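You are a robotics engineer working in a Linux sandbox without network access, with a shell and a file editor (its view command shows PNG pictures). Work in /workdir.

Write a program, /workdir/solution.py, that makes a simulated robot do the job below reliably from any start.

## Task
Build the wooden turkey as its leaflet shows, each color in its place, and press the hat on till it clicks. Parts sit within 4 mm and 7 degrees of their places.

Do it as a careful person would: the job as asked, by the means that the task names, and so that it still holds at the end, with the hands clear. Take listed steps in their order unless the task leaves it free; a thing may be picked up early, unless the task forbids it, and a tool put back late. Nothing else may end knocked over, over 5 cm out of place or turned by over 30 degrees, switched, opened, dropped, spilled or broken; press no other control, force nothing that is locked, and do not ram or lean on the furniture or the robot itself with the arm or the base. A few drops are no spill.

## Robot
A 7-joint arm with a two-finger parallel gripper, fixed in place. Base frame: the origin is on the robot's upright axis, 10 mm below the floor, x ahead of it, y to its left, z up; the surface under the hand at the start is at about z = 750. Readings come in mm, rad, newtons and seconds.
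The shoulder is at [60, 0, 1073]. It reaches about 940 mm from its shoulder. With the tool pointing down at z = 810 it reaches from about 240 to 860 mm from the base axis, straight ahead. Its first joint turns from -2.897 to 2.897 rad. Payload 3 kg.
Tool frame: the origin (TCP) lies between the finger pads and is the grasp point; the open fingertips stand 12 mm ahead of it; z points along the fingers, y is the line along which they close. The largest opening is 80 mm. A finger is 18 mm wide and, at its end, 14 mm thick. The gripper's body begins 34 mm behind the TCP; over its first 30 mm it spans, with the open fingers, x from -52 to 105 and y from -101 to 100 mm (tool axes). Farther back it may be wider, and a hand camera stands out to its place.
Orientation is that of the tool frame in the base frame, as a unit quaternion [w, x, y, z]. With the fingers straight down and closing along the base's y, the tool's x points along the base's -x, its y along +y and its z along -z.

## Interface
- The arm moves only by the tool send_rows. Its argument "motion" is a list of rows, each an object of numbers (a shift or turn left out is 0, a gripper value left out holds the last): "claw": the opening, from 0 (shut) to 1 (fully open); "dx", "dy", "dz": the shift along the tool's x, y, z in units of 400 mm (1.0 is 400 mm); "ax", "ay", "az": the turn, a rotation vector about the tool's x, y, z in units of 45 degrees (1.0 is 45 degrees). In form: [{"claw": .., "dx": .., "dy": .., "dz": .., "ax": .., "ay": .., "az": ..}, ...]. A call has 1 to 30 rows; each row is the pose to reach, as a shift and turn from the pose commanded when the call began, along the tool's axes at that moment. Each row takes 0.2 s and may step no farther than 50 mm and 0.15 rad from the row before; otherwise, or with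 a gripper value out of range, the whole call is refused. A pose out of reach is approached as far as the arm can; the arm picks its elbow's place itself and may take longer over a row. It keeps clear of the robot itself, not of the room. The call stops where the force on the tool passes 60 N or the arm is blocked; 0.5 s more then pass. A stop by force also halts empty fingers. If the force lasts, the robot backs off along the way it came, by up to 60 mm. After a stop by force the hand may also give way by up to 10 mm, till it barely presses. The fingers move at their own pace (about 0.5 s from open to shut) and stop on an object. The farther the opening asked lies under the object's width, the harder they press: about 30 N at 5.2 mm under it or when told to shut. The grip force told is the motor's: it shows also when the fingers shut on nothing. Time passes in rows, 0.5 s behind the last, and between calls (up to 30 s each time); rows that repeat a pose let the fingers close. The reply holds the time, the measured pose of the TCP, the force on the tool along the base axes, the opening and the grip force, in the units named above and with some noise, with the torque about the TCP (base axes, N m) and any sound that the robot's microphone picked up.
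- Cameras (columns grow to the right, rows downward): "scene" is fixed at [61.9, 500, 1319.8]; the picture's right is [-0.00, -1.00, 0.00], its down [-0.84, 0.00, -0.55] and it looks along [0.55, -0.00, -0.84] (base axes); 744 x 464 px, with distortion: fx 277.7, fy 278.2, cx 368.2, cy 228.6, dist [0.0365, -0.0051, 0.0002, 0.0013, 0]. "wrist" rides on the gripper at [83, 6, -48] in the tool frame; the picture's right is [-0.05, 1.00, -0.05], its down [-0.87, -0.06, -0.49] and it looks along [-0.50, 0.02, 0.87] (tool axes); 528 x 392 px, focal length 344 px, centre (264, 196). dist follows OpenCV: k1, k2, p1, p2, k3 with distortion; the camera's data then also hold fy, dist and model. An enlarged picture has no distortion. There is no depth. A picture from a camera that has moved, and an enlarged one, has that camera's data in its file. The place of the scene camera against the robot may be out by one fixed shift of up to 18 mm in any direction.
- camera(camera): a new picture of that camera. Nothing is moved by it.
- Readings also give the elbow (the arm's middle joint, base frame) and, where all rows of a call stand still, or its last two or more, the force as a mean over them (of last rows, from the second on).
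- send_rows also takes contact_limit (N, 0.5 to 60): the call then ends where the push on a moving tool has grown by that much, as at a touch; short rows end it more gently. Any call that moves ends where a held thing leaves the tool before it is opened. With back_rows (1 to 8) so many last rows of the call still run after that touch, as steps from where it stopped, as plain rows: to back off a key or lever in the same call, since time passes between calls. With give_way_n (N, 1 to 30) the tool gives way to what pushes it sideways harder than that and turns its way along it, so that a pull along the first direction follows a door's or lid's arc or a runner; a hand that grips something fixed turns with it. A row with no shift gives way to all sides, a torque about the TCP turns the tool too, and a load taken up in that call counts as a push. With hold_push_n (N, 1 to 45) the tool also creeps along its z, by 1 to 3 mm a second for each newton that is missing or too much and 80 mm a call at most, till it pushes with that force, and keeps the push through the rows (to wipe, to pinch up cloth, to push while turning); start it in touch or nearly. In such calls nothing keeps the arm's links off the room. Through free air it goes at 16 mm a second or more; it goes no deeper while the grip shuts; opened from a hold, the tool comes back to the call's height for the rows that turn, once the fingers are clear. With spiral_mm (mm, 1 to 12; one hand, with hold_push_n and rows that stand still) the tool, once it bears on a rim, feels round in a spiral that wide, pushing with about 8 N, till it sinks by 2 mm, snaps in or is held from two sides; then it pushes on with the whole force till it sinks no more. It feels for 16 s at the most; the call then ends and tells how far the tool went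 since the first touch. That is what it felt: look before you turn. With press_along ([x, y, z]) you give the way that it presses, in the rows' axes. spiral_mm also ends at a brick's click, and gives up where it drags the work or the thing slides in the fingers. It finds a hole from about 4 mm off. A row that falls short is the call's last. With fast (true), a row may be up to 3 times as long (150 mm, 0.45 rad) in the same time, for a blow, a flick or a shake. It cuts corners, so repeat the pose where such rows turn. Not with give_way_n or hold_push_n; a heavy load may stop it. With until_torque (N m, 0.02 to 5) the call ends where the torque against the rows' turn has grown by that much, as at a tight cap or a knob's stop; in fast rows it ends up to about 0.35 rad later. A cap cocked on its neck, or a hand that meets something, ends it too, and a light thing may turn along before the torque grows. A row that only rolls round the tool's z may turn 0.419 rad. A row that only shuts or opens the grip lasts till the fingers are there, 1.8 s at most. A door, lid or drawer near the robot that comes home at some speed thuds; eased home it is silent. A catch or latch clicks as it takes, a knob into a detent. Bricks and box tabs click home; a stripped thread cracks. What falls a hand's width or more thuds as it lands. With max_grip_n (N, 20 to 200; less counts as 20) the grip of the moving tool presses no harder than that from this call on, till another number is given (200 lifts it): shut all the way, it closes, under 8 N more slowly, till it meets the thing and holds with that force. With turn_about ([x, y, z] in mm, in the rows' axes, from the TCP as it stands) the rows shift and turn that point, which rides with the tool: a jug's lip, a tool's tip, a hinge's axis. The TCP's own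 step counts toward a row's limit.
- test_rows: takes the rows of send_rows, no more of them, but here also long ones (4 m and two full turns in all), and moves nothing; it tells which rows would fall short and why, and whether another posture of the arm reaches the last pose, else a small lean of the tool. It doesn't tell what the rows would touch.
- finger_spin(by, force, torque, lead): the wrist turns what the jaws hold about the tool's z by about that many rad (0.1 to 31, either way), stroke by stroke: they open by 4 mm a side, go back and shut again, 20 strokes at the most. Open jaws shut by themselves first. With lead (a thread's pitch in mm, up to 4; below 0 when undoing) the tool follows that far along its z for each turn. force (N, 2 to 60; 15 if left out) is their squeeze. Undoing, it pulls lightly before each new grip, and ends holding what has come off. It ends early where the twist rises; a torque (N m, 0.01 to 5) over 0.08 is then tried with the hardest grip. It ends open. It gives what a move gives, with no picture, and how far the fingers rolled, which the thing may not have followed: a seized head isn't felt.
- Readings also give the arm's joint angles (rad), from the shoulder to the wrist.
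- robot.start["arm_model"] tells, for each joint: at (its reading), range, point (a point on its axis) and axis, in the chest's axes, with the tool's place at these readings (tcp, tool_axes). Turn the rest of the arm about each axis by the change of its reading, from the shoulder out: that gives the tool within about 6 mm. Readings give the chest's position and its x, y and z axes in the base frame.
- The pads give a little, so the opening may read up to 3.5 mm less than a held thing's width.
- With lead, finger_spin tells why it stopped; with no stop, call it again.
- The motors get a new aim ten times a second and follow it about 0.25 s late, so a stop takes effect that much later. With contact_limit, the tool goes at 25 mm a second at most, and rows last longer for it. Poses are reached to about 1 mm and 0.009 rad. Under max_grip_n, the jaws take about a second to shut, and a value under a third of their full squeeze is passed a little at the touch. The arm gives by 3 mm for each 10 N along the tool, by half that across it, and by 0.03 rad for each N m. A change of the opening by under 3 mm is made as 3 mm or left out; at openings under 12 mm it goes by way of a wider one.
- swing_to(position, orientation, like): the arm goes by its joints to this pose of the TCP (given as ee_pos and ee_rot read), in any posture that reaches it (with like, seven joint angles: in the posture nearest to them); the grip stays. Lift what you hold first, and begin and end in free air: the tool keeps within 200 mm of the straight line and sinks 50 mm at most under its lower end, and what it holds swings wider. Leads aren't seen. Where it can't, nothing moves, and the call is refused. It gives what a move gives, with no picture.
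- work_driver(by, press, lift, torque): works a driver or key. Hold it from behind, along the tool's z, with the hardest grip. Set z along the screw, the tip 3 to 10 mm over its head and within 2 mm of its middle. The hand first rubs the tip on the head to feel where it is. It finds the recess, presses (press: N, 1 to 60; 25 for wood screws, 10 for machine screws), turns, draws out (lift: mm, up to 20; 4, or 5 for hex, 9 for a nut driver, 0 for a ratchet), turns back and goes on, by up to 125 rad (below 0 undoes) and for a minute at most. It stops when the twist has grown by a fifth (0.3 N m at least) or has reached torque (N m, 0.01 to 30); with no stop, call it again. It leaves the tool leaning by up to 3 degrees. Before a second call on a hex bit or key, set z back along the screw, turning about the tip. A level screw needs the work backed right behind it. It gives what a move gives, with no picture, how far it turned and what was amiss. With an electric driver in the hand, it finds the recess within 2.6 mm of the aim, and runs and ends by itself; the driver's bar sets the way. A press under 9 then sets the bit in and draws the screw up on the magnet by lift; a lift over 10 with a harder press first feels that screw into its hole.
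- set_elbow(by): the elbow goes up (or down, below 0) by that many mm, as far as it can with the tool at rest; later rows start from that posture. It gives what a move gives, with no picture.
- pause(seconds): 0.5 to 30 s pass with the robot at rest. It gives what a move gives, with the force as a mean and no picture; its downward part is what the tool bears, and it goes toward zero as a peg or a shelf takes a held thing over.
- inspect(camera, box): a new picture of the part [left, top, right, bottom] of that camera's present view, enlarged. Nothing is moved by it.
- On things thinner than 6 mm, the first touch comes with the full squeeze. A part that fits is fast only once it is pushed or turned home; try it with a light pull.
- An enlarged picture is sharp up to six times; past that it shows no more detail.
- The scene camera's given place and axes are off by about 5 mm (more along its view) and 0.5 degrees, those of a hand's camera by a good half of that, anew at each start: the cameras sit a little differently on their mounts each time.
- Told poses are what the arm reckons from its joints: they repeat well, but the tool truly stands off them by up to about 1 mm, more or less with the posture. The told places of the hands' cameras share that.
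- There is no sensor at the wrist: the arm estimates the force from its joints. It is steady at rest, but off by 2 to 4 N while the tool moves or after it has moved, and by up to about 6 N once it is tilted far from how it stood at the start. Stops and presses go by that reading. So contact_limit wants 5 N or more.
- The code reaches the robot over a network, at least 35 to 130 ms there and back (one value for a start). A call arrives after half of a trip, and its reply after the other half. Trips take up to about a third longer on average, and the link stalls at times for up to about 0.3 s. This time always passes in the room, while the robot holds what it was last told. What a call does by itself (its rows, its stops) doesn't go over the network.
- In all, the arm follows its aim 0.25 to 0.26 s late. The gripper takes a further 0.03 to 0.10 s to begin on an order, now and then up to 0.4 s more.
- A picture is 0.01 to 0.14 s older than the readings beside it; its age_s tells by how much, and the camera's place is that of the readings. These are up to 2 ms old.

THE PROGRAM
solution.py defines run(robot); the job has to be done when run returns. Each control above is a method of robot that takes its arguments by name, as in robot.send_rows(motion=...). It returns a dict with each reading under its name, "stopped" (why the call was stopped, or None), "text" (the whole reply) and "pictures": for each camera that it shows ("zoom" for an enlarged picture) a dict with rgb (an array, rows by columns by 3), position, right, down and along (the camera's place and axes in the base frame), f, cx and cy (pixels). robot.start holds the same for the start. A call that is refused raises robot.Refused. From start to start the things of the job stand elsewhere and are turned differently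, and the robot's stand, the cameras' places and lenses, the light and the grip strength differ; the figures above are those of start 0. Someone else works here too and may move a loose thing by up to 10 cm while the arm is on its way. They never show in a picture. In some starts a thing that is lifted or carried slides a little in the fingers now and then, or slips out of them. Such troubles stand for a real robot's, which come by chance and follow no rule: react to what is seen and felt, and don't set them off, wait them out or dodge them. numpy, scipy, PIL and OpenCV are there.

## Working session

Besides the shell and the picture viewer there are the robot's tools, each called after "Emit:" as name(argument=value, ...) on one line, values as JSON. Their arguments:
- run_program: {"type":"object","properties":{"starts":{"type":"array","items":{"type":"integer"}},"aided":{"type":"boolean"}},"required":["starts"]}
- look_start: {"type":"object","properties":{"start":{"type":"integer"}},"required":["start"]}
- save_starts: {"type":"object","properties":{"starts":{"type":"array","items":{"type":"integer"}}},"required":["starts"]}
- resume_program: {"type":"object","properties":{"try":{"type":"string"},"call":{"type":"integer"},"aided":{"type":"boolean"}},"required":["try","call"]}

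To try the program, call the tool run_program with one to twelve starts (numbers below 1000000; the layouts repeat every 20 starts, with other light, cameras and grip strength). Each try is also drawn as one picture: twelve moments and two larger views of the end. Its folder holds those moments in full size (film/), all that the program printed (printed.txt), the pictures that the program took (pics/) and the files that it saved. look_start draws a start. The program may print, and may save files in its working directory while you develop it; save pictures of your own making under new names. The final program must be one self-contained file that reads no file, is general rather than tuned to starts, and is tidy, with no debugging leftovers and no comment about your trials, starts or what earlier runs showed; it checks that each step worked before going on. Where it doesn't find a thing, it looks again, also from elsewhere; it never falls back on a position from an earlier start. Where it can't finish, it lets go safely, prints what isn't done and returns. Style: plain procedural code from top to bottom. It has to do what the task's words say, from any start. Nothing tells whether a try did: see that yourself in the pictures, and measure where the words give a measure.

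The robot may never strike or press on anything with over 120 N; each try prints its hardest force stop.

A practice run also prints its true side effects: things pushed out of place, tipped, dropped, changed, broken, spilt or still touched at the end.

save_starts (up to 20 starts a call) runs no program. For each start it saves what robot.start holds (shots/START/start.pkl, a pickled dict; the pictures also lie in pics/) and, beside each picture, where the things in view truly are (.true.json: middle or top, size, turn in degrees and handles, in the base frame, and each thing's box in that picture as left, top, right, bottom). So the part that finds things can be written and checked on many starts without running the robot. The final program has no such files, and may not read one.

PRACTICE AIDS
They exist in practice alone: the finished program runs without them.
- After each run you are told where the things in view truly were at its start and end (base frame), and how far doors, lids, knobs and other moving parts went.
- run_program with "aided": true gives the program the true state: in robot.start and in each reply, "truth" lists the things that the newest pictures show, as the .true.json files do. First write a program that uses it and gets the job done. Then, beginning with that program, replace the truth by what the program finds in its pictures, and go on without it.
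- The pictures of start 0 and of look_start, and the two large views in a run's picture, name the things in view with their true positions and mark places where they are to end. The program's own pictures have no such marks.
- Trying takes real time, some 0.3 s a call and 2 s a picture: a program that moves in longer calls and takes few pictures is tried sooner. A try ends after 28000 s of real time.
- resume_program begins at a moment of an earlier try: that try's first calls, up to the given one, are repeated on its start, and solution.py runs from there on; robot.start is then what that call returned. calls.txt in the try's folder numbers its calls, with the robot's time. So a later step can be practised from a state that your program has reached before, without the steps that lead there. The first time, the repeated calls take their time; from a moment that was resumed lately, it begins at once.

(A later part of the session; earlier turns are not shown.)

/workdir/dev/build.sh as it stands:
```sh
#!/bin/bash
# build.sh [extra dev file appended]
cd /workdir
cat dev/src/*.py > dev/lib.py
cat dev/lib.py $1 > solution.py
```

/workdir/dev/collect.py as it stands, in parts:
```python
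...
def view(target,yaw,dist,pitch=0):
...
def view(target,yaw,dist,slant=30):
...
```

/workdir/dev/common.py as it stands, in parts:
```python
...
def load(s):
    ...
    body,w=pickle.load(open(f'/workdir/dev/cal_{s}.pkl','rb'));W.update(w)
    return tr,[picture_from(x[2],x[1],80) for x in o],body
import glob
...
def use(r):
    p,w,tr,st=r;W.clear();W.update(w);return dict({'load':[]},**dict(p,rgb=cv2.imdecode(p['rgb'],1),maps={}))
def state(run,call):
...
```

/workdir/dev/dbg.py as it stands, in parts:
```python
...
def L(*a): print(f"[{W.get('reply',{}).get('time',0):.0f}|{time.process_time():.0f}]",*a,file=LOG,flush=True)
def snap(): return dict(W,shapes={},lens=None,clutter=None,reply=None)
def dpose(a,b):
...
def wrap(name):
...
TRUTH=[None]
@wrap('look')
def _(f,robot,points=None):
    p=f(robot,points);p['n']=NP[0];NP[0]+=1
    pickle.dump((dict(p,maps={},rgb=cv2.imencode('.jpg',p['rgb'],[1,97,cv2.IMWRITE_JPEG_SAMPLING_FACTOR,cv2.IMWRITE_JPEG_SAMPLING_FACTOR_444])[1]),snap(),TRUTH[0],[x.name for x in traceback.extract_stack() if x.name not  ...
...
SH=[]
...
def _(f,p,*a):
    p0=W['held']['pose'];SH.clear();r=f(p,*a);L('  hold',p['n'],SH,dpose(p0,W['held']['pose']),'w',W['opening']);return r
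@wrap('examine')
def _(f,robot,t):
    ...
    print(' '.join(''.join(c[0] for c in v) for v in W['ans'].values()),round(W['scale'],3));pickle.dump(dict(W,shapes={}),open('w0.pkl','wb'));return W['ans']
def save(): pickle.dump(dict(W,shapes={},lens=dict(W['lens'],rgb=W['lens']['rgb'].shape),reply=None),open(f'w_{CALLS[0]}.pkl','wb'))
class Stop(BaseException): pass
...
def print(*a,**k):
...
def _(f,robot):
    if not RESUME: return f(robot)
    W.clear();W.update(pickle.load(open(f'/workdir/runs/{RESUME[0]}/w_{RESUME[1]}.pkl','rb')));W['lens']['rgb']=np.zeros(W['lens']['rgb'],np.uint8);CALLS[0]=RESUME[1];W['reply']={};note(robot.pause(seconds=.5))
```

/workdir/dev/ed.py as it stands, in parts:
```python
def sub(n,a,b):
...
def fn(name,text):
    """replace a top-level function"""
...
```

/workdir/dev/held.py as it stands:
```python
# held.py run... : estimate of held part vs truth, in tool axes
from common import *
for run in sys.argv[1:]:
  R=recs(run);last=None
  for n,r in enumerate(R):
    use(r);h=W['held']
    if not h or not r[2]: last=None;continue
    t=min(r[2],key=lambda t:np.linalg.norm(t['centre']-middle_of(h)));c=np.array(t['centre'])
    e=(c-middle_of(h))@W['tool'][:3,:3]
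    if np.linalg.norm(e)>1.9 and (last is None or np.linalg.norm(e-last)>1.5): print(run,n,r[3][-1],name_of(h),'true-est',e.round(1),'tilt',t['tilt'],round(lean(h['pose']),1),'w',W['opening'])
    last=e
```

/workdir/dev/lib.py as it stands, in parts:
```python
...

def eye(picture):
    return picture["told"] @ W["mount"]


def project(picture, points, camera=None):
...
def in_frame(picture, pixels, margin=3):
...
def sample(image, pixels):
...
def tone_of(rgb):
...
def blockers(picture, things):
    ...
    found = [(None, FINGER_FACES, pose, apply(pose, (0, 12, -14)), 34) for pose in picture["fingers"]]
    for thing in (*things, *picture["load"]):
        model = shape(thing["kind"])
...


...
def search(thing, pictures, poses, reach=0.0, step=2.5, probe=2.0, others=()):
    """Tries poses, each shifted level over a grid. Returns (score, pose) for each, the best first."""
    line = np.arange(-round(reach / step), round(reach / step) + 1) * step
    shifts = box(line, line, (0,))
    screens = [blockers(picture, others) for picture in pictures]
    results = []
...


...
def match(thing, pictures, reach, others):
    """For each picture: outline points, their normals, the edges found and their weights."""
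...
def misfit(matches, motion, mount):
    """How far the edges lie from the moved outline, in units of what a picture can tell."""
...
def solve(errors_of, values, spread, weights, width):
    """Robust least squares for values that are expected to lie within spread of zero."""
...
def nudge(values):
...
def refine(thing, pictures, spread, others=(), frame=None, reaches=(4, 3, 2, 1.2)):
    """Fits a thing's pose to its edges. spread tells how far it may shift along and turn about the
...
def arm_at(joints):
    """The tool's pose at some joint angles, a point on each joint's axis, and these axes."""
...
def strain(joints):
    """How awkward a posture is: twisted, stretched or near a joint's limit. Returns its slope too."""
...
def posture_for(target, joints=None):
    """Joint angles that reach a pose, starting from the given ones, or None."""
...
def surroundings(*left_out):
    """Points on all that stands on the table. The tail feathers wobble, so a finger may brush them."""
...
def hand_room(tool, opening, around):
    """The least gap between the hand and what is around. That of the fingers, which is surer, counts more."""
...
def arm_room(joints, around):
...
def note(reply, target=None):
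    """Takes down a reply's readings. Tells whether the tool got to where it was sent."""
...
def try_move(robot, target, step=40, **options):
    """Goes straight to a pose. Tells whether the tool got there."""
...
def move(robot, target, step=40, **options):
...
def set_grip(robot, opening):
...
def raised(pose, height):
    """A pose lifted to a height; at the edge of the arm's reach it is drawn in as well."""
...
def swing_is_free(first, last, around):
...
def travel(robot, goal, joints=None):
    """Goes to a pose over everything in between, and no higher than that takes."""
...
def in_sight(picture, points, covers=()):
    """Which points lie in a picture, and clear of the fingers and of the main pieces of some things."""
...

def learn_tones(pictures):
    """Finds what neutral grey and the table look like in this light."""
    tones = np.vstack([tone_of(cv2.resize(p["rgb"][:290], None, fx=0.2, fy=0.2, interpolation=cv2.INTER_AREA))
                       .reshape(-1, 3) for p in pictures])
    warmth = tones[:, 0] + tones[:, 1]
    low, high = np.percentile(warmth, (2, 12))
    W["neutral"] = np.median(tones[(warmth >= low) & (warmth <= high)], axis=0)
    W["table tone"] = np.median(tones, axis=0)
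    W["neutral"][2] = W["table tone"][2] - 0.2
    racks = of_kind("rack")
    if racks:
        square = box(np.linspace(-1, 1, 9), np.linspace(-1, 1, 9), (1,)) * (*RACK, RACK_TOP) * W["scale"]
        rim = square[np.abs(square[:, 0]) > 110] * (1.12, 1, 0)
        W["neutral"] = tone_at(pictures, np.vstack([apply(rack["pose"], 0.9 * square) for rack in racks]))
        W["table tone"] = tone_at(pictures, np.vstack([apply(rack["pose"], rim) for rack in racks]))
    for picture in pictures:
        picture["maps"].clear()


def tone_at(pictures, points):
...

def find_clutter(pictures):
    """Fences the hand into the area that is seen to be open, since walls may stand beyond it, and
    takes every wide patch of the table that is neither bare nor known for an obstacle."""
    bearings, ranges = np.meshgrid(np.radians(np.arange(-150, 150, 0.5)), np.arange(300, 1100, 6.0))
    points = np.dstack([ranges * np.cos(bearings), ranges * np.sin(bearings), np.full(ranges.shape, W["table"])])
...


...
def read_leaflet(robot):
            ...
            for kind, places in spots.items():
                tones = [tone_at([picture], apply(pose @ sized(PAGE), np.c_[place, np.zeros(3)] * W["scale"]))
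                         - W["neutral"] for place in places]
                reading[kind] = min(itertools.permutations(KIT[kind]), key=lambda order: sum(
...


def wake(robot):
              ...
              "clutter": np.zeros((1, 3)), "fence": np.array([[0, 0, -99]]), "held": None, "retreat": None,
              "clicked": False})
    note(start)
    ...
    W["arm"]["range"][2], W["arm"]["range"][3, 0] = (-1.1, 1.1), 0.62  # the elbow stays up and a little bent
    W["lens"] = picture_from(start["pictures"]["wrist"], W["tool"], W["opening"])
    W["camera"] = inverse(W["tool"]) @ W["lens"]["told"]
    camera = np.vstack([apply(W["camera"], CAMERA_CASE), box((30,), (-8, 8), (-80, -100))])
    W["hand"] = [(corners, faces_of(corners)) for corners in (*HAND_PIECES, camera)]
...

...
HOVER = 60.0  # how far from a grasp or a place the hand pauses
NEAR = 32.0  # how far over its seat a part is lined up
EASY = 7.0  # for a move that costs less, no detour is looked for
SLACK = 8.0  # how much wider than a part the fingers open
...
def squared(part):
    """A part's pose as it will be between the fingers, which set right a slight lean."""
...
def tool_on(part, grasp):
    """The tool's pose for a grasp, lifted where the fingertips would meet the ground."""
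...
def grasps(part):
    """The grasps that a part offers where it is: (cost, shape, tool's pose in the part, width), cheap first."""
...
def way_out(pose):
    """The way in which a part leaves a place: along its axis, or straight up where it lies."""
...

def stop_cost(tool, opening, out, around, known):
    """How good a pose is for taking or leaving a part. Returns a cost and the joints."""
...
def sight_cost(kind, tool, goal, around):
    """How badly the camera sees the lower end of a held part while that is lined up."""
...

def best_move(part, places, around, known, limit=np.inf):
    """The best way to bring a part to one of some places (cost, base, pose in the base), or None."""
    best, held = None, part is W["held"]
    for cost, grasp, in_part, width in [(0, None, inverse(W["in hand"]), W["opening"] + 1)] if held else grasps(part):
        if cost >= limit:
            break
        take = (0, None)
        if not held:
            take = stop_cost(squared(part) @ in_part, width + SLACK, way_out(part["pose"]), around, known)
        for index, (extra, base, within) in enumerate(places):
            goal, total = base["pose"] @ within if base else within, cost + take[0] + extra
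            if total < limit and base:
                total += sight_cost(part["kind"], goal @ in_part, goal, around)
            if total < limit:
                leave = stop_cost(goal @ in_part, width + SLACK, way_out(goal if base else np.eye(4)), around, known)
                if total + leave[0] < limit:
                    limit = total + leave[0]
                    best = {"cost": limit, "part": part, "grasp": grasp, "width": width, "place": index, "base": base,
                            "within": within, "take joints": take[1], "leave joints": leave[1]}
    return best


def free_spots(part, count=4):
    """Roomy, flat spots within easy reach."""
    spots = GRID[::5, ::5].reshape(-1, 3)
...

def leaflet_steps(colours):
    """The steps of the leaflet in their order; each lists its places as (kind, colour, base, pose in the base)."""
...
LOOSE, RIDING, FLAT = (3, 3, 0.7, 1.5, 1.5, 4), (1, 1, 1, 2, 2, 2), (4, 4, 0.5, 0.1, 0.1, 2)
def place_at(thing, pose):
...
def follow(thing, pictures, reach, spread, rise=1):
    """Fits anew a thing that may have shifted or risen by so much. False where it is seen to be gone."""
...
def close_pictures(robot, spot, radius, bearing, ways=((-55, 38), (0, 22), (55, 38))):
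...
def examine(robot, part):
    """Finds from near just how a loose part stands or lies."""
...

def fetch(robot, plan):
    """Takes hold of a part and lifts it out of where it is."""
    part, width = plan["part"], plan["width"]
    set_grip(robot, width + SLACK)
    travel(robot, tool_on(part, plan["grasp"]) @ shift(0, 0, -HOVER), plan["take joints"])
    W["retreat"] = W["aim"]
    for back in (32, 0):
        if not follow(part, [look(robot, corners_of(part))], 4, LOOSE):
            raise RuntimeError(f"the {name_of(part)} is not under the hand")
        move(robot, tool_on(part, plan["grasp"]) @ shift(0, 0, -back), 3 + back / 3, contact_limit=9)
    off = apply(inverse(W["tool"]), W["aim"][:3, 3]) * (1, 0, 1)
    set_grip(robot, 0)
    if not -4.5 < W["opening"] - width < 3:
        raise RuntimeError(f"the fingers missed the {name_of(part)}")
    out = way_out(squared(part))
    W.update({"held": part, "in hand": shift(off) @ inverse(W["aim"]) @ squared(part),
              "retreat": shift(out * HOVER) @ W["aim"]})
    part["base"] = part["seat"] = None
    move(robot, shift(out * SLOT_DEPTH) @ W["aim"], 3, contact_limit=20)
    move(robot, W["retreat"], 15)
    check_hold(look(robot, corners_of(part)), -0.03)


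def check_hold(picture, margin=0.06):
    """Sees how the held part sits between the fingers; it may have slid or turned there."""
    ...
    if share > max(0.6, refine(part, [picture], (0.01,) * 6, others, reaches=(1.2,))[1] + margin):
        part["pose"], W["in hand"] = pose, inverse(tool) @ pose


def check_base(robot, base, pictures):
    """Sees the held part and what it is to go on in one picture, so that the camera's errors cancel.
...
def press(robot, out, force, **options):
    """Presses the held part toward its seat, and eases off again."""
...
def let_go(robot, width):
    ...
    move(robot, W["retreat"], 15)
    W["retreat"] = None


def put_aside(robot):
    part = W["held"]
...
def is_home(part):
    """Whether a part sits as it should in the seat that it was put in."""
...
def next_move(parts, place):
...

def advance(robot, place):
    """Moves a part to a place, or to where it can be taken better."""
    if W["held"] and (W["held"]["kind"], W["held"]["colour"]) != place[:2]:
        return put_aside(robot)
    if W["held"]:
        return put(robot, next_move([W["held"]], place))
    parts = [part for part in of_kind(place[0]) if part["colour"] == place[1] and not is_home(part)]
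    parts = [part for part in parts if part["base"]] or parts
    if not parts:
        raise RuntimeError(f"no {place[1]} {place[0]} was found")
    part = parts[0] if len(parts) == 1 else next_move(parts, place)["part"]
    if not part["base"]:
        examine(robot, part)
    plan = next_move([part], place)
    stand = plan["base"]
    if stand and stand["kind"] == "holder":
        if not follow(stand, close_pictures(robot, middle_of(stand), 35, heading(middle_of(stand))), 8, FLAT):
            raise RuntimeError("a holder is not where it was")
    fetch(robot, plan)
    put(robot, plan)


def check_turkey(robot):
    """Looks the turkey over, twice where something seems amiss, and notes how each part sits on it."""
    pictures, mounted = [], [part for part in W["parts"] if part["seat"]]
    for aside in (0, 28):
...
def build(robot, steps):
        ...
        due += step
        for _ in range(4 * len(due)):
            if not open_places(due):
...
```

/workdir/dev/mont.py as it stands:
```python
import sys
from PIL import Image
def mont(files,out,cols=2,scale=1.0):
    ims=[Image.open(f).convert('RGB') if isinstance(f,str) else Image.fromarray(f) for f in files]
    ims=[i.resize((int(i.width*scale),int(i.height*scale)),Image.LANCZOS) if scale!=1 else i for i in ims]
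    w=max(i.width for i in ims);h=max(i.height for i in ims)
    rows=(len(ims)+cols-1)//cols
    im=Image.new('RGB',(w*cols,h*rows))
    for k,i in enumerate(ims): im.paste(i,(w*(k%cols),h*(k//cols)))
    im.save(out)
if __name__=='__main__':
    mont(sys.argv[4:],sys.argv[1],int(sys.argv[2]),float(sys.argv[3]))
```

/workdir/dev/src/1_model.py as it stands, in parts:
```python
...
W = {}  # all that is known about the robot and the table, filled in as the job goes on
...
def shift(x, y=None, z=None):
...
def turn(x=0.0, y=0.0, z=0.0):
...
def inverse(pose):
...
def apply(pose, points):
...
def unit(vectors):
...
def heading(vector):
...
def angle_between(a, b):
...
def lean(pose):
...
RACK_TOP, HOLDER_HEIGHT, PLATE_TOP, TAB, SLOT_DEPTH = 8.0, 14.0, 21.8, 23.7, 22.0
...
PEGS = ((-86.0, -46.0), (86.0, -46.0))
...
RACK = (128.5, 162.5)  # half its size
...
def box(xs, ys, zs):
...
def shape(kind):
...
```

View /workdir/view/s.png

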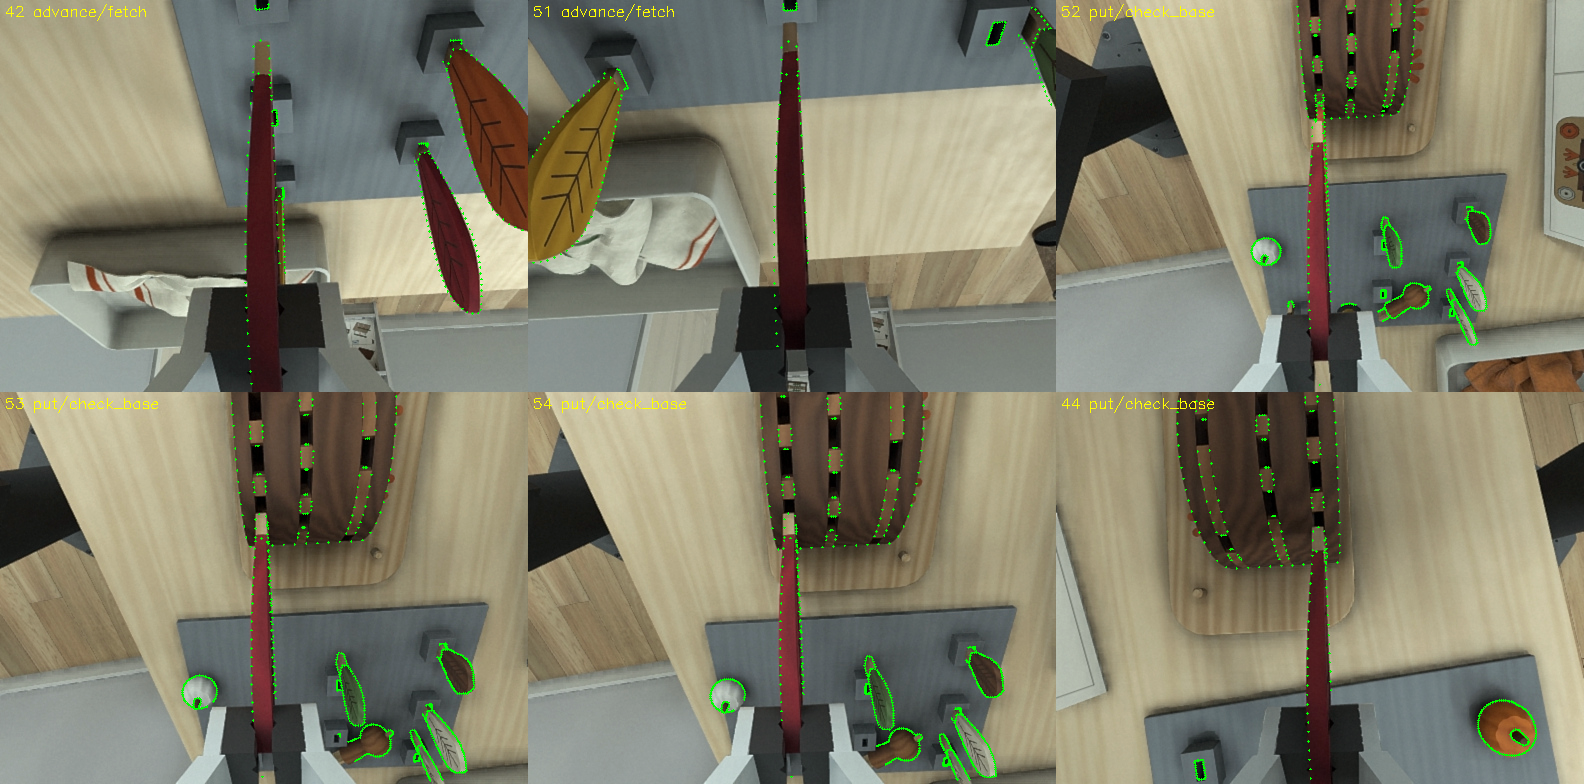

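```bash
cd /workdir
python3 - <<'E'
import pickle,numpy as np,json,glob
np.set_printoptions(precision=2,suppress=True)
for s in range(0,20):
    st=pickle.load(open(f'shots/{s}/start.pkl','rb'));c=st['pictures']['scene']
    d=json.load(open(glob.glob(f'/workdir/shots/{s}/pics/*scene*.true.json')[0]));d=d if isinstance(d,list) else d.get('things',d);b=[t for t in d if 'body' in t['name']][0]['centre']
    print(s,np.array(c['position']).round(),np.array(c['along']),c['f'],np.shape(c['rgb']),b)
print({k:v for k,v in c.items() if k!='rgb'})
E
```

```text
0 [  62.  500. 1320.] [ 0.55 -0.   -0.84] 277.7 (464, 744, 3) [423.0, 423.0, 800.0]
1 [  62. -487. 1314.] [ 0.54  0.61 -0.58] 365.1 (464, 744, 3) [559.0, 131.0, 788.0]
2 [ 230. -489. 1470.] [ 0.49  0.52 -0.7 ] 385.2 (464, 744, 3) [651.0, 110.0, 787.0]
3 [ 398.  639. 1316.] [-0.1  -0.51 -0.85] 337.9 (464, 744, 3) [556.0, 202.0, 796.0]
4 [ 408. -483. 1478.] [ 0.35  0.8  -0.49] 391.6 (464, 744, 3) [423.0, 499.0, 790.0]
5 [  58.  488. 1307.] [ 0.35 -0.56 -0.75] 321.4 (464, 744, 3) [537.0, 217.0, 785.0]
6 [ 403.  644. 1296.] [ 0.13 -0.29 -0.95] 250.4 (464, 744, 3) [425.0, 396.0, 778.0]
7 [  51.  490. 1460.] [ 0.06 -0.48 -0.88] 290.2 (464, 744, 3) [519.0, 178.0, 780.0]
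8 [ 396.  640. 1311.] [-0.18 -0.47 -0.86] 286.2 (464, 744, 3) [405.0, 420.0, 791.0]
9 [ 234. -642. 1312.] [ 0.63  0.39 -0.67] 301.3 (464, 744, 3) [439.0, -167.0, 788.0]
10 [  63.  646. 1319.] [ 0.62 -0.2  -0.76] 304.2 (464, 744, 3) [476.0, 524.0, 797.0]
11 [ 226.  501. 1300.] [ 0.28  0.04 -0.96] 238.3 (464, 744, 3) [389.0, 383.0, 782.0]
12 [ 397.  642. 1467.] [-0.12 -0.36 -0.93] 302.7 (464, 744, 3) [534.0, 431.0, 789.0]
13 [ 395.  639. 1306.] [-0.22 -0.53 -0.82] 326.7 (464, 744, 3) [467.0, 269.0, 786.0]
14 [ 219.  638. 1479.] [-0.05 -0.57 -0.82] 321.4 (464, 744, 3) [413.0, 251.0, 798.0]
15 [ 394.  636. 1472.] [-0.29 -0.63 -0.72] 299.9 (464, 744, 3) [479.0, 166.0, 789.0]
16 [ 398. -486. 1464.] [-0.12  0.68 -0.73] 397.8 (464, 744, 3) [497.0, 240.0, 782.0]
17 [ 404.  644. 1463.] [ 0.21 -0.26 -0.94] 299.6 (464, 744, 3) [408.0, 278.0, 785.0]
18 [ 221. -482. 1466.] [ 0.06  0.83 -0.56] 310.6 (464, 744, 3) [494.0, 272.0, 780.0]
19 [ 217.  641. 1476.] [-0.14 -0.43 -0.89] 284.4 (464, 744, 3) [494.0, 421.0, 797.0]
{'position': array([ 217.1,  640.6, 1476.4]), 'right': array([-0.95,  0.3 ,  0.  ]), 'down': array([ 0.27,  0.85, -0.45]), 'along': array([-0.14, -0.43, -0.89]), 'f': 284.4, 'cx': 368.0, 'cy': 228.2, 'fy': 284.1, 'dist': array([ 0.02, -0.  ,  0.  , -0.  ,  0.  ]), 'model': 'radial', 'age_s': 0.047}
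```

```bash
cd /workdir/dev && python3 - <<'E'
from ed import *
# ---- pictures of either camera
fn('picture_from','''
def picture_from(raw, fixed=False):
    """A picture with what the hand did just then. Those of the fixed camera get the hand camera's colours."""
    told = shift(raw["position"])
    told[:3, :3] = Rotation.from_matrix(np.array([raw["right"], raw["down"], raw["along"]]).T).as_matrix()
    rgb = np.clip(np.asarray(raw["rgb"]) * (W["scene gain"] if fixed else 1), 0, 255).astype(np.uint8)
    return {"rgb": rgb, "told": told, "f": raw["f"], "centre": np.array([raw["cx"] - 0.5, raw["cy"] - 0.5]),
            "fixed": fixed, "maps": {}, "tool": W["tool"], "load": [dict(W["held"])] if W["held"] else [],
            "fingers": [W["tool"] @ turn(z=side) @ shift(0, W["opening"] / 2, 0) for side in (0, 180)]}
''')
fn('eye','''
def eye(picture):
    return picture["told"] if picture["fixed"] else picture["told"] @ W["mount"]
''')
sub(2,'''    for thing in (*things, *picture["load"]):''','''    if picture["fixed"]:
        found += [(None, faces, picture["tool"], picture["tool"][:3, 3], 300) for _, faces in W["hand"]]
    for thing in (*things, *picture["load"]):''')
sub(2,'''    """Tries poses, each shifted level over a grid. Returns (score, pose) for each, the best first."""
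    line = np.arange(-round(reach / step), round(reach / step) + 1) * step
    shifts = box(line, line, (0,))
''','''    """Tries poses, each shifted over a grid: a level one, or one across the fixed camera's view.
    Returns (score, pose) for each, the best first."""
    line = np.arange(-round(reach / step), round(reach / step) + 1) * step
    shifts = box(line, line, (0,))
    if any(picture["fixed"] for picture in pictures):
        shifts = shifts @ eye(pictures[0])[:3, :3].T
''')
fn('look','''
def look(robot, points=None, camera="wrist"):
    """A picture taken at rest, enlarged so that it just holds some points."""
    note(robot.pause(seconds=0.5))
    lens = W["lenses"][camera]
    size = np.array(lens["rgb"].shape[1::-1])
    centre = half = size / 2
    if points is not None:
        pose = eye(lens) if lens["fixed"] else W["tool"] @ W["camera"] @ W["mount"]
        pixels = np.clip(project(lens, points, pose), 0, size)
        half = size * np.clip(0.56 * (np.ptp(pixels, axis=0) / size).max(), 0.1, 0.5)
        centre = np.clip((pixels.min(0) + pixels.max(0)) / 2, half, size - half)
    reply = robot.inspect(camera=camera, box=np.round(np.r_[centre - half, centre + half]).astype(int).tolist())
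    return picture_from(reply["pictures"]["zoom"], lens["fixed"])
''')
sub(4,'''    W["lens"] = picture_from(start["pictures"]["wrist"], W["tool"], W["opening"])
    W["camera"] = inverse(W["tool"]) @ W["lens"]["told"]
''','''    W["lenses"] = {name: picture_from(start["pictures"][name], name == "scene") for name in ("wrist", "scene")}
    W["camera"] = inverse(W["tool"]) @ W["lenses"]["wrist"]["told"]
''')
sub(4,'''"clicked": False})''','''"clicked": False, "unsure": False, "misses": 0, "scene gain": np.ones(3)})''')
fn('learn_tones','''
def learn_tones(pictures):
    """Finds what neutral grey and the table look like in this light."""
    tones = np.vstack([tone_of(cv2.resize(p["rgb"][:290], None, fx=0.2, fy=0.2, interpolation=cv2.INTER_AREA))
                       .reshape(-1, 3) for p in pictures])
    warmth = tones[:, 0] + tones[:, 1]
    low, high = np.percentile(warmth, (2, 12))
    W["neutral"] = np.median(tones[(warmth >= low) & (warmth <= high)], axis=0)
    W["table tone"] = np.median(tones, axis=0)
    W["neutral"][2] = W["table tone"][2] - 0.2
    if of_kind("rack"):
        W["neutral"] = tone_of(colour_at(pictures, rack_points(np.linspace(-0.9, 0.9, 9), RACK_TOP)))
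        W["table tone"] = tone_of(colour_at(pictures, rack_points((-1.12, 1.12), 0)))
    for picture in pictures:
        picture["maps"].clear()
''')
fn('tone_at','''
def rack_points(across, height):
    points = box(across, np.linspace(-0.9, 0.9, 9), (1,)) * (*RACK, height) * W["scale"]
    return np.vstack([apply(rack["pose"], points) for rack in of_kind("rack")])


def colour_at(pictures, points):
    colours = [sample(cv2.blur(p["rgb"], (3, 3)), project(p, points))[in_sight(p, points)] for p in pictures]
    return np.median(np.vstack(colours), axis=0)
''')
sub(4,'''[tone_at([picture], apply(pose @ sized(PAGE), np.c_[place, np.zeros(3)] * W["scale"]))
''','''[tone_of(colour_at([picture], apply(pose @ sized(PAGE), np.c_[place, np.zeros(3)] * W["scale"])))
''')
sub(4,'''    find_clutter(pictures)
    return''','''    find_clutter(pictures)
    grey, W["scene gain"] = rack_points(np.linspace(-0.8, 0.8, 9), RACK_TOP), np.ones(3)
    W["scene gain"] = colour_at(pictures, grey) / colour_at([look(robot, camera="scene")], grey)
    return''')
# ---- planner: hover length
fn('stop_cost','''
def ways_clear(part, pose, out, around):
    """Shifts that take a part so far out of a place that it can be lifted straight up: a long one and the least."""
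    cloud = cloud_of(dict(part, pose=pose))[::2, None] + np.outer(range(0, 130, 10), (0, 0, 1))
    length = NEAR
    while out[2] < 0.99 and length < 95 and around.query(cloud + out * length, distance_upper_bound=9)[0].min() < 9:
        length += 7
    return [out * far for far in sorted({max(length, HOVER), length}, reverse=True)]


def stop_cost(tool, opening, ways, around, known):
    """How good a pose is for taking or leaving a part. Returns a cost, the joints and the way out."""
    label = np.round(np.r_[tool[:3].ravel() * 20, opening / 4, ways[0]]).astype(int).tobytes()
    if label in known:
        return known[label]
    known[label] = (np.inf, None, None)
    room = hand_room(tool, opening, around)
    joints = posture_for(tool) if room > 1.5 else None
    if joints is None or arm_room(joints, around) < 5:
        return known[label]
    worst = strain(joints)[0]
    for choice in ([tool[:3, 2] * -HOVER], ways):
        for way in choice:
            hover = shift(way) @ tool
            path = [shift(way / 2) @ tool] + [raised(hover, hover[2, 3] + rise) for rise in (0, 25, ABOVE)]
            there = posture_for(path[-1], joints)
            gap = 0 if there is None else min(hand_room(pose, opening, around) for pose in path)
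            if gap > 1.5:
                room, worst = min(room, gap), max(worst, strain(there)[0])
                break
        else:
            return known[label]
    known[label] = (0.03 * max(0, 11 - room) ** 2 + 0.35 * worst + 1 + tool[2, 2], joints, way)
    return known[label]
''')
sub(5,'''NEAR = 32.0''','''ABOVE = 50.0  # from how much higher it comes down to there with a part
NEAR = 32.0''')
fn('best_move','''
def best_move(part, places, around, known, limit=np.inf):
    """The best way to bring a part to one of some places (cost, base, pose in the base), or None."""
    best, held = None, part is W["held"]
    goals = [base["pose"] @ within if base else within for _, base, within in places]
    ways = [ways_clear(part, goal, way_out(goal if place[1] else np.eye(4)), around)
            for goal, place in zip(goals, places)]
    own_ways = ways_clear(part, part["pose"], way_out(squared(part)), around)
    for cost, grasp, in_part, width in [(0, None, inverse(W["in hand"]), W["opening"] + 1)] if held else grasps(part):
        if cost >= limit:
            break
        take = (0, None, None) if held else stop_cost(squared(part) @ in_part, width + SLACK, own_ways, around, known)
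        for index, (extra, base, within) in enumerate(places):
            tool, total = goals[index] @ in_part, cost + take[0] + extra
            if total < limit and base:
                total += sight_cost(part["kind"], tool, goals[index], around)
            if total < limit:
                leave = stop_cost(tool, width + SLACK, ways[index], around, known)
                if total + leave[0] < limit:
                    limit = total + leave[0]
                    best = {"cost": limit, "part": part, "grasp": grasp, "width": width, "place": index,
                            "base": base, "within": within, "take": take[1:], "leave": leave[1:]}
    return best
''')
sub(5,'''def leaflet_steps(colours):''','''def showing_poses():
    """Two poses, turned against each other, in which the fixed camera sees the held part from the side."""
    lens, around, choices = W["lenses"]["scene"], surroundings(W["held"]), []
    for aside, radius, side, lead in itertools.product(range(-40, 41, 20), (430, 560), (0, 180), (-25, 0, 25)):
        spot = apply(turn(z=heading(W["body bearing"]) + aside), (radius, 0, W["table"] + 290))
        ray = eye(lens)[:3, 3] - spot
        facing = shift(spot) @ turn(z=heading(ray) + 90) @ turn(x=105 + angle_between(ray, np.array([0, 0, 1])))
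        poses = [facing @ turn(y=lead + a) @ turn(z=side) for a in (-35, 35)]
        cost = np.linalg.norm(ray) / 300
        for pose in poses:
            seen = in_frame(lens, project(lens, corners_of(dict(W["held"], pose=pose @ W["in hand"]))), 25).all()
            joints = posture_for(pose) if seen and cost < np.inf else None
            if joints is None or not swing_is_free(joints, joints, around):
                cost = np.inf
                continue
            points = arm_at(joints)[1]
            arm = cKDTree(np.vstack([np.linspace(points[1], points[3], 8), np.linspace(points[3], points[5], 8)]))
            cover = max(0, 170 - arm.query(spot + np.outer(np.linspace(0, 1, 30), ray))[0].min())
            cost += cover / 10 + strain(joints)[0] + np.abs(joints - W["joints"]).max() / 3 + pose[2, 2]
        choices.append((cost, poses))
    cost, poses = min(choices, key=lambda choice: choice[0])
    return poses if cost < np.inf else []


def leaflet_steps(colours):''')
# ---- work
fn('fetch','''
def fetch(robot, plan):
    """Takes hold of a part and lifts it out of where it is."""
    part, width, (joints, way) = plan["part"], plan["width"], plan["take"]
    set_grip(robot, width + SLACK)
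    travel(robot, tool_on(part, plan["grasp"]) @ shift(0, 0, -HOVER), joints)
    W["retreat"] = W["aim"]
    for back in (32, 0):
        if not follow(part, [look(robot, corners_of(part))], 4, LOOSE):
            raise RuntimeError(f"the {name_of(part)} is not under the hand")
        move(robot, tool_on(part, plan["grasp"]) @ shift(0, 0, -back), 3 + back / 3, contact_limit=9)
    off = apply(inverse(W["tool"]), W["aim"][:3, 3]) * (1, 0, 1)
    set_grip(robot, 0)
    if not max(1.5, width - 4.5) < W["opening"] < width + 3:
        raise RuntimeError(f"the fingers missed the {name_of(part)}")
    W.update({"held": part, "in hand": shift(off) @ inverse(W["aim"]) @ squared(part),
              "retreat": shift(way) @ W["aim"], "unsure": False, "misses": 0})
    part["base"] = part["seat"] = None
    move(robot, shift(unit(way) * SLOT_DEPTH) @ W["aim"], 3, contact_limit=20)
    move(robot, W["retreat"], 15)
    check_hold(look(robot, ball(middle_of(part), shape(part["kind"])["radius"] + 8, 8)), -0.03)
''')
sub(6,'''        part["pose"], W["in hand"] = pose, inverse(tool) @ pose
''','''        W["unsure"] |= np.linalg.norm(corners_of(part) - corners_of(dict(part, pose=pose)), axis=1).max() > 2.5
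        part["pose"], W["in hand"] = pose, inverse(tool) @ pose


def measure_hold(robot):
    """Shows the held part to the fixed camera too, since one view can't tell a slide from a turn.
    Two poses of the hand tell the part's place in it from the error in that camera's place."""
    part, sights = W["held"], []
    radius, W["retreat"] = shape(part["kind"])["radius"], None
    for tool in showing_poses():
        travel(robot, tool)
        near = dict(look(robot, corners_of(part)), load=[])
        check_hold(near)
        W["unsure"] &= bool(sights)
        far = dict(look(robot, ball(middle_of(part), radius + 30, 8), "scene"), load=[])
        rough = search(part, [far], [W["tool"] @ turn(y=a) @ W["in hand"] for a in range(-24, 25, 4)], 34, 2)
        pose, share = max((refine(dict(part, pose=pose), [far], (5, 5, 5, 1, 5, 1), frame=W["tool"])
                           for _, pose in rough[:3]), key=lambda fit: fit[1])
        sights += [(near, part["pose"]), (far, pose)] * int(share > 0.45)
    W["unsure"] &= len(sights) == 4
    if W["unsure"] or len(sights) < 4:
        return
    values, held = np.zeros(12), W["in hand"]
    matches = [(found, pose) for picture, pose in sights for found in match(dict(part, pose=pose), [picture], 1.5, ())]

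    def errors_of(v):
        return np.concatenate([misfit([found], found[0]["tool"] @ nudge(v) @ held @ inverse(pose),
                                      nudge(v[6:]) if found[0]["fixed"] else W["mount"]) for found, pose in matches])

    loose = 1 if W["opening"] < 7 else 4
    for width in (40, 6, 2):
        values = solve(errors_of, values, (8, 0.5, 8, loose, 8, loose, 12, 12, 12, 0.5, 0.5, 0.5),
                       np.concatenate([found[4] for found, _ in matches]), width)
    W["in hand"] = nudge(values) @ held
    part["pose"] = W["tool"] @ W["in hand"]
''')
fn('put','''
def goal_of(plan):
    return plan["base"]["pose"] @ plan["within"] if plan["base"] else plan["within"]


def to_go(plan):
    return goal_of(plan)[:3, 3] - plan["part"]["pose"][:3, 3]


def over(plan, way):
    return shift(way) @ goal_of(plan) @ inverse(W["in hand"])


def line_up(robot, plan, out, pictures):
    """Brings the held part just over its seat, by sight. Tells whether all is ready to set it in."""
    for _ in range(3):
        if not try_move(robot, over(plan, out * NEAR), 5, contact_limit=9):
            return False
        check_base(robot, plan["base"], pictures)
        if W["unsure"] or np.linalg.norm(to_go(plan) + out * NEAR) < 2:
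            break
    return not W["unsure"]


def set_in(robot, plan, out):
    """Lowers the held part into its seat, a little aside after a miss. Tells whether it is home."""
    base, W["clicked"] = plan["base"], False
    aside = ((0, 0), (0, 0), (0, 1.6), (0, -1.6), (2.5, 0), (-2.5, 0))[W["misses"] % 6]
    seat = shift(to_go(plan) + goal_of(plan)[:3, :2] @ aside + W["tool"][:3, 3] - W["aim"][:3, 3]) @ W["aim"]
    if try_move(robot, shift(out * (NEAR - 5)) @ seat, 2, contact_limit=7):
        try_move(robot, shift(-out) @ seat, 1.2, contact_limit=7)
    short = -to_go(plan) @ out
    if not base:
        return short < 12
    if 3 < short < SLOT_DEPTH + 3 and out[2] > 0.95:
        press(robot, out, 12, spiral_mm=4)
    elif 2 < short < 17:
        try_move(robot, shift(-out * short) @ W["aim"], 1.2, contact_limit=11)
    if base["kind"] == "head":
        for force in (44, 56):
            if not W["clicked"] and -to_go(plan) @ out < 4.5:
                press(robot, out, force)
        return W["clicked"]
    if base is W["body"] and -to_go(plan) @ out < 3.5:
        check_base(robot, base, [])
    return -to_go(plan) @ out < 3.5 and np.linalg.norm(to_go(plan)) < 7


def put(robot, plan):
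    """Brings the held part to a place, sets it in and lets it go. Keeps hold of it where that fails."""
    part, base, (joints, way), pictures = W["held"], plan["base"], plan["leave"], []
    out, W["retreat"] = unit(way), None
    travel(robot, raised(over(plan, way), over(plan, way)[2, 3] + ABOVE), joints)
    check_base(robot, base, pictures)
    if W["unsure"]:
        return
    W["retreat"] = W["aim"]
    move(robot, over(plan, way), 5, contact_limit=12)
    W["retreat"] = W["aim"]
    if line_up(robot, plan, out, pictures) and set_in(robot, plan, out):
        let_go(robot, plan["width"])
        if base and base["kind"] != "holder":
            part.update(base=base, seat=(base, plan["within"]))
        place_at(part, goal_of(plan))
    else:
        W.update(unsure=True, misses=W["misses"] + 1)
        back = max(np.linalg.norm(way), NEAR + 12) + to_go(plan) @ out
        try_move(robot, shift(out * back) @ W["aim"], 3, contact_limit=20)
''')
fn('advance','''
def advance(robot, place):
    """Moves a part to a place, or to where it can be taken better."""
    if W["held"]:
        if W["unsure"]:
            measure_hold(robot)
        if (W["held"]["kind"], W["held"]["colour"]) != place[:2] or W["misses"] > 5:
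            return put_aside(robot)
        return put(robot, next_move([W["held"]], place))
    parts = [part for part in of_kind(place[0]) if part["colour"] == place[1] and not is_home(part)]
    parts = [part for part in parts if part["base"]] or parts
    if not parts:
        raise RuntimeError(f"no {place[1]} {place[0]} was found")
    part = parts[0] if len(parts) == 1 else next_move(parts, place)["part"]
    if not part["base"]:
        examine(robot, part)
    plan = next_move([part], place)
    stand = plan["base"]
    if stand and stand["kind"] == "holder":
        if not follow(stand, close_pictures(robot, middle_of(stand), 35, heading(middle_of(stand))), 8, FLAT):
            raise RuntimeError("a holder is not where it was")
    fetch(robot, plan)
    if not W["unsure"]:
        put(robot, plan)
''')
sub(6,'range(4 * len(due))','range(10 + 3 * len(step))')
sub(6,'''    W["retreat"] = None


def look_again''','''    W.update(retreat=None, unsure=True)


def look_again''')
# ---- dev files
sub('/workdir/dev/dbg.py',"def _(f,robot,points=None):\n    p=f(robot,points);","def _(f,robot,*a,**k):\n    p=f(robot,*a,**k);")
sub('/workdir/dev/dbg.py',"shapes={},lens=None,","shapes={},lenses=None,")
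sub('/workdir/dev/dbg.py',"lens=dict(W['lens'],rgb=W['lens']['rgb'].shape)","lenses={k:dict(v,rgb=v['rgb'].shape) for k,v in W['lenses'].items()}")
sub('/workdir/dev/dbg.py',"W['lens']['rgb']=np.zeros(W['lens']['rgb'],np.uint8);","[v.update(rgb=np.zeros(v['rgb'],np.uint8)) for v in W['lenses'].values()];")
sub('/workdir/dev/dbg.py',"@wrap('examine')",'''def terr():
    h=W['held']
    if not TRUTH[0] or not h: return ''
    t=min(TRUTH[0],key=lambda t:np.linalg.norm(t['centre']-middle_of(h)))
    return f"true-est {((t['centre']-middle_of(h))@W['tool'][:3,:3]).round(1)} tilt {t['tilt']} {lean(h['pose']):.1f}"
@wrap('measure_hold')
def _(f,robot):
    p0=W['in hand'];f(robot);L('MEASURE',NP[0]-1,SH[-3:],dpose(np.eye(4),W['in hand']@inverse(p0)),terr(),'UNSURE'*int(W['unsure']))
@wrap('set_in')
def _(f,robot,plan,out):
    e=terr();r=f(robot,plan,out);L('  set_in',r,(-to_go(plan)@goal_of(plan)[:3,:3]).round(1),e);return r
@wrap('examine')''')
sub('/workdir/dev/dbg.py',"'w',W['opening']);return r","'w',W['opening'],'UNSURE'*int(W['unsure']));return r")
sub('/workdir/dev/common.py',"dict({'load':[]},","dict({'load':[],'fixed':False},")
sub('/workdir/dev/common.py',"W['lens']['rgb']=np.zeros(W['lens']['rgb'],np.uint8)","[v.update(rgb=np.zeros(v['rgb'],np.uint8)) for v in W.get('lenses',{}).values()]")
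E
cd ..; dev/build.sh dev/dbg.py; export OMP_NUM_THREADS=1 OPENBLAS_NUM_THREADS=1; (python3 dev/t_plan.py 52 021_start40 021_start43 > /tmp/a.txt 2>&1 &  python3 dev/t_plan.py 021_start42 021_start44 50 > /tmp/b.txt 2>&1; wait); cat /tmp/a.txt /tmp/b.txt
```

```text
52  la:2.1 la:0.7 la:0.2 la:0.2 la:1.0 sm:FAIL sm*:5.6(w6,30,30,25) sm:3.4(w32,15,38,16) sm:1.3(w6,0,12,7) sm:2.9(w6,0,12,7) wi:FAIL wi:2.7(w34,37,45,10) he*:8.2(w21,12,70,4) he:2.0(w34,10,10,12) ha:0.0(w23,0,0,13) pu:3.7(w5,15,15,10) pu:2.8(w6,15,15,12) 72
021_start40  la:0.5 la:0.4 la:0.2 la:0.2 la:0.5 sm:1.7(w6,0,36,5) sm:1.5(w33,30,45,10) sm:1.4(w6,0,12,5) sm:2.9(w6,0,12,5) wi:2.0(w35,15,59,8) wi:1.8(w35,15,59,8) he*:9.0(w40,3,80,17) he:0.5(w35,10,10,11) ha:0.0(w25,0,0,14) pu:2.6(w6,15,15,10) pu:2.7(w6,15,15,10) 20
021_start43  la:0.5 la:0.4 la:0.3 la:0.2 la:0.1 sm:1.8(w6,0,36,5) sm:1.7(w33,30,46,10) sm:1.5(w6,0,12,5) sm:3.0(w6,0,12,5) wi:2.7(w36,27,38,9) wi:FAIL he*:4.6(w22,21,62,17) he:0.6(w35,10,10,11) ha:0.0(w24,0,0,14) pu:2.6(w6,15,15,10) pu:FAIL 15
021_start42  la:0.7 la:1.6 la:0.1 la:0.5 la:1.0 sm:1.8(w31,30,46,10) sm:2.8(w6,0,36,7) sm:1.3(w6,0,12,7) sm:2.8(w6,0,12,7) wi:3.7(w35,37,28,3) wi:3.2(w33,37,45,12) he*:4.4(w21,20,62,14) he:0.7(w33,10,10,9) ha:0.0(w23,0,0,13) pu:3.1(w5,15,15,12) pu:2.7(w6,15,15,13) 23
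021_start44  la:1.3 la:1.6 la:0.2 la:0.6 la:0.6 sm*:3.9(w6,0,0,40) sm:2.9(w33,45,55,16) sm:3.1(w6,0,36,5) sm:1.4(w6,0,12,7) sm:2.9(w6,0,12,7) wi:5.7(w37,44,38,2) wi:3.9(w35,37,45,8) he*:5.5(w22,12,70,7) he:0.6(w35,10,10,11) ha:0.0(w24,0,0,13) pu:3.1(w6,15,15,11) pu:2.6(w5,15,15,11) 41
50  la:2.3 la:0.5 la:0.2 la:0.2 la:1.0 sm:1.7(w33,30,46,10) sm:1.8(w6,0,36,5) sm*:3.2(w6,15,15,40) sm:1.4(w6,0,12,5) sm:2.9(w6,0,12,5) wi:1.8(w35,27,38,10) wi*:3.2(w6,0,0,36) wi:2.2(w35,27,38,10) he*:5.1(w22,12,70,6) he:0.5(w35,10,10,11) ha:0.0(w24,7,0,13) pu:2.6(w6,15,15,11) pu:2.6(w6,15,15,11) 39
```

```bash
cd /workdir && grep find runs/021_start43/log.txt | tail -7; cat > dev/why.py <<'E'
from common import *
def loadw(s):
    if s.isdigit(): w,ans=pickle.load(open(f'dev/w_{s}.pkl','rb'))
    else: w=pickle.load(open(f'runs/{s}/w0.pkl','rb'));ans=w['ans']
    W.clear();W.update(w);W['shapes']={}
    for g,(x,y) in zip(W['pegs'],PEGS): g['within']=sized(shift(x,y,PLATE_TOP))
    r=W['arm']['range']
    if r[0,0]<-2.77: r+=(.06,-.06);r[2]=(-1.1,1.1);r[3,0]=.62
    return leaflet_steps(ans)
def mount_upto(steps,k):
    for kind,col,base,within in sum(steps[:k],[]):
        p=[p for p in W['parts'] if p['kind']==kind and p['colour']==col and not p['base']][0];p.update(base=base,within=within)
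    known_things()
def culprit(tool,op,part):
    res=[(hand_room(tool,op,cKDTree(np.zeros((1,3)))),'ground/fence'),(hand_room(tool,op,cKDTree(W['clutter']))+.01,'clutter')]
    for t in known_things(part):
        if t['kind']!='rack': res.append((hand_room(tool,op,cKDTree(apply(t['pose'],shape('large')['cloud']*(.78,0,1)) if t['kind']=='large' and t['base'] else cloud_of(t)))+.02,t['kind']))
    r=min(res);return f"{r[1]}{r[0]:.0f}"
def why(tool,op,ways,part,around):
    c=stop_cost(tool,op,ways,around,{})[0]
    if c<np.inf: return f'OK{c:.1f}'+culprit(tool,op,part)
    if hand_room(tool,op,around)<=1.5: return 'hit '+culprit(tool,op,part)
    j=posture_for(tool)
    if j is None: return 'reach'
    if arm_room(j,around)<5: return f'arm{arm_room(j,around):.0f}'
    for tag,way in (('back',tool[:3,2]*-HOVER),('out',ways[-1])):
        h=shift(way)@tool
        if posture_for(raised(h,h[2,3]+50),j) is None: return tag+' reach'
        for k,p in enumerate([shift(way/2)@tool]+[raised(h,h[2,3]+r) for r in (0,25,50)]):
            if hand_room(p,op,around)<=1.5: return f'{tag}{k} '+culprit(p,op,part)
def table(part,place,take=True,leave=True):
    around=surroundings(part)
    for cost,grasp,G,w in grasps(part):
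        s=f"c{cost:.1f} w{w:.0f} z{G[:3,2].round(2)} x{G[:3,0].round(1)} "
        if take: s+='| '+why(squared(part)@G,w+SLACK,ways_clear(part,part['pose'],way_out(squared(part)),around),part,around)
        if leave:
            goal=place[2]['pose']@place[3];s+=f' | {180-lean(goal@G):.0f} '+why(goal@G,w+SLACK,ways_clear(part,goal,way_out(goal),around),part,around)
        print(s)
E
cat > dev/t1.py <<'E'
from why import *
steps=loadw('52');mount_upto(steps,2)
part=of_kind('wing')[0];part['pose']=shift(400,0,900)
pl=max(steps[2],key=lambda p:np.linalg.norm((p[2]['pose']@p[3])[:2,3]))
around=surroundings(part);goal=pl[2]['pose']@pl[3];ways=ways_clear(part,goal,way_out(goal),around);print(ways,np.linalg.norm(apply(goal,(0,0,54))[:2]))
for a in (23,34,45,58):
  for b in range(-90,91,15):
    s=f'{a} {b}'
    for roll in (0,180):
        G=shift(0,0,(54-a/9)*W['scale'])@turn(y=-a*np.sign(pl[3][0,3]))@turn(x=b)@turn(z=90+roll)@shift(0,0,3)@turn(y=180)
        s+=f' | {180-lean(goal@G):.0f} '+why(goal@G,44,ways,part,around)
    if b>=0: print(s)
E
python3 dev/t1.py
```

```text
[87|18] find small cream 0.68 (array([677., -53., 799.]), 0)
[87|22] find head brown 0.81 (array([769., -98., 767.]), 83)
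[87|24] find wing dark 0.72 (array([763.,  29., 788.]), 2)
[87|26] find wing dark 0.57 (array([783., -97., 756.]), 94)
[87|27] find hat black 0.66 (array([650., -77., 766.]), 1)
[87|27] find pumpkin orange 0.7 (array([287., 336., 771.]), 1)
[87|29] find pumpkin white 0.66 (array([ 626., -280.,  766.]), 70)
[array([46.4 , 21.07, 31.67]), array([24.75, 11.24, 16.89])] 768.1865814819785
23 0 | 35 hit leaflet-3 | 35 hit large-8
23 15 | 38 hit leaflet-7 | 38 hit leaflet-7
23 30 | 45 hit leaflet-12 | 45 hit leaflet-12
23 45 | 55 hit leaflet-15 | 55 hit leaflet-15
23 60 | 66 hit leaflet-15 | 66 hit leaflet-15
23 75 | 78 hit ground/fence-27 | 78 hit leaflet-15
23 90 | 90 hit ground/fence-45 | 90 hit ground/fence-28
34 0 | 24 hit small-2 | 24 hit large-5
34 15 | 28 reach | 28 hit large-0
34 30 | 38 hit body1 | 38 hit body1
34 45 | 50 hit leaflet-3 | 50 hit leaflet-3
34 60 | 63 hit leaflet-8 | 63 hit leaflet-8
34 75 | 76 hit ground/fence-33 | 76 hit leaflet-12
34 90 | 90 hit ground/fence-54 | 90 hit ground/fence-18
45 0 | 13 hit small-8 | 13 hit body-4
45 15 | 20 hit body-6 | 20 hit body-6
45 30 | 33 hit body-7 | 33 hit body-7
45 45 | 47 hit body-4 | 47 hit body-4
45 60 | 61 hit ground/fence-7 | 61 hit body-5
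45 75 | 75 hit ground/fence-36 | 75 hit leaflet-11
45 90 | 90 hit ground/fence-58 | 90 hit leaflet-19
58 0 | 0 hit small-15 | 0 hit body-14
58 15 | 15 hit body-14 | 15 hit large-16
58 30 | 30 hit body-14 | 30 hit large-15
58 45 | 45 hit body-14 | 45 hit body-14
58 60 | 60 hit body-14 | 60 hit body-14
58 75 | 75 hit ground/fence-38 | 75 hit body-14
58 90 | 90 hit ground/fence-61 | 90 hit leaflet-19
```

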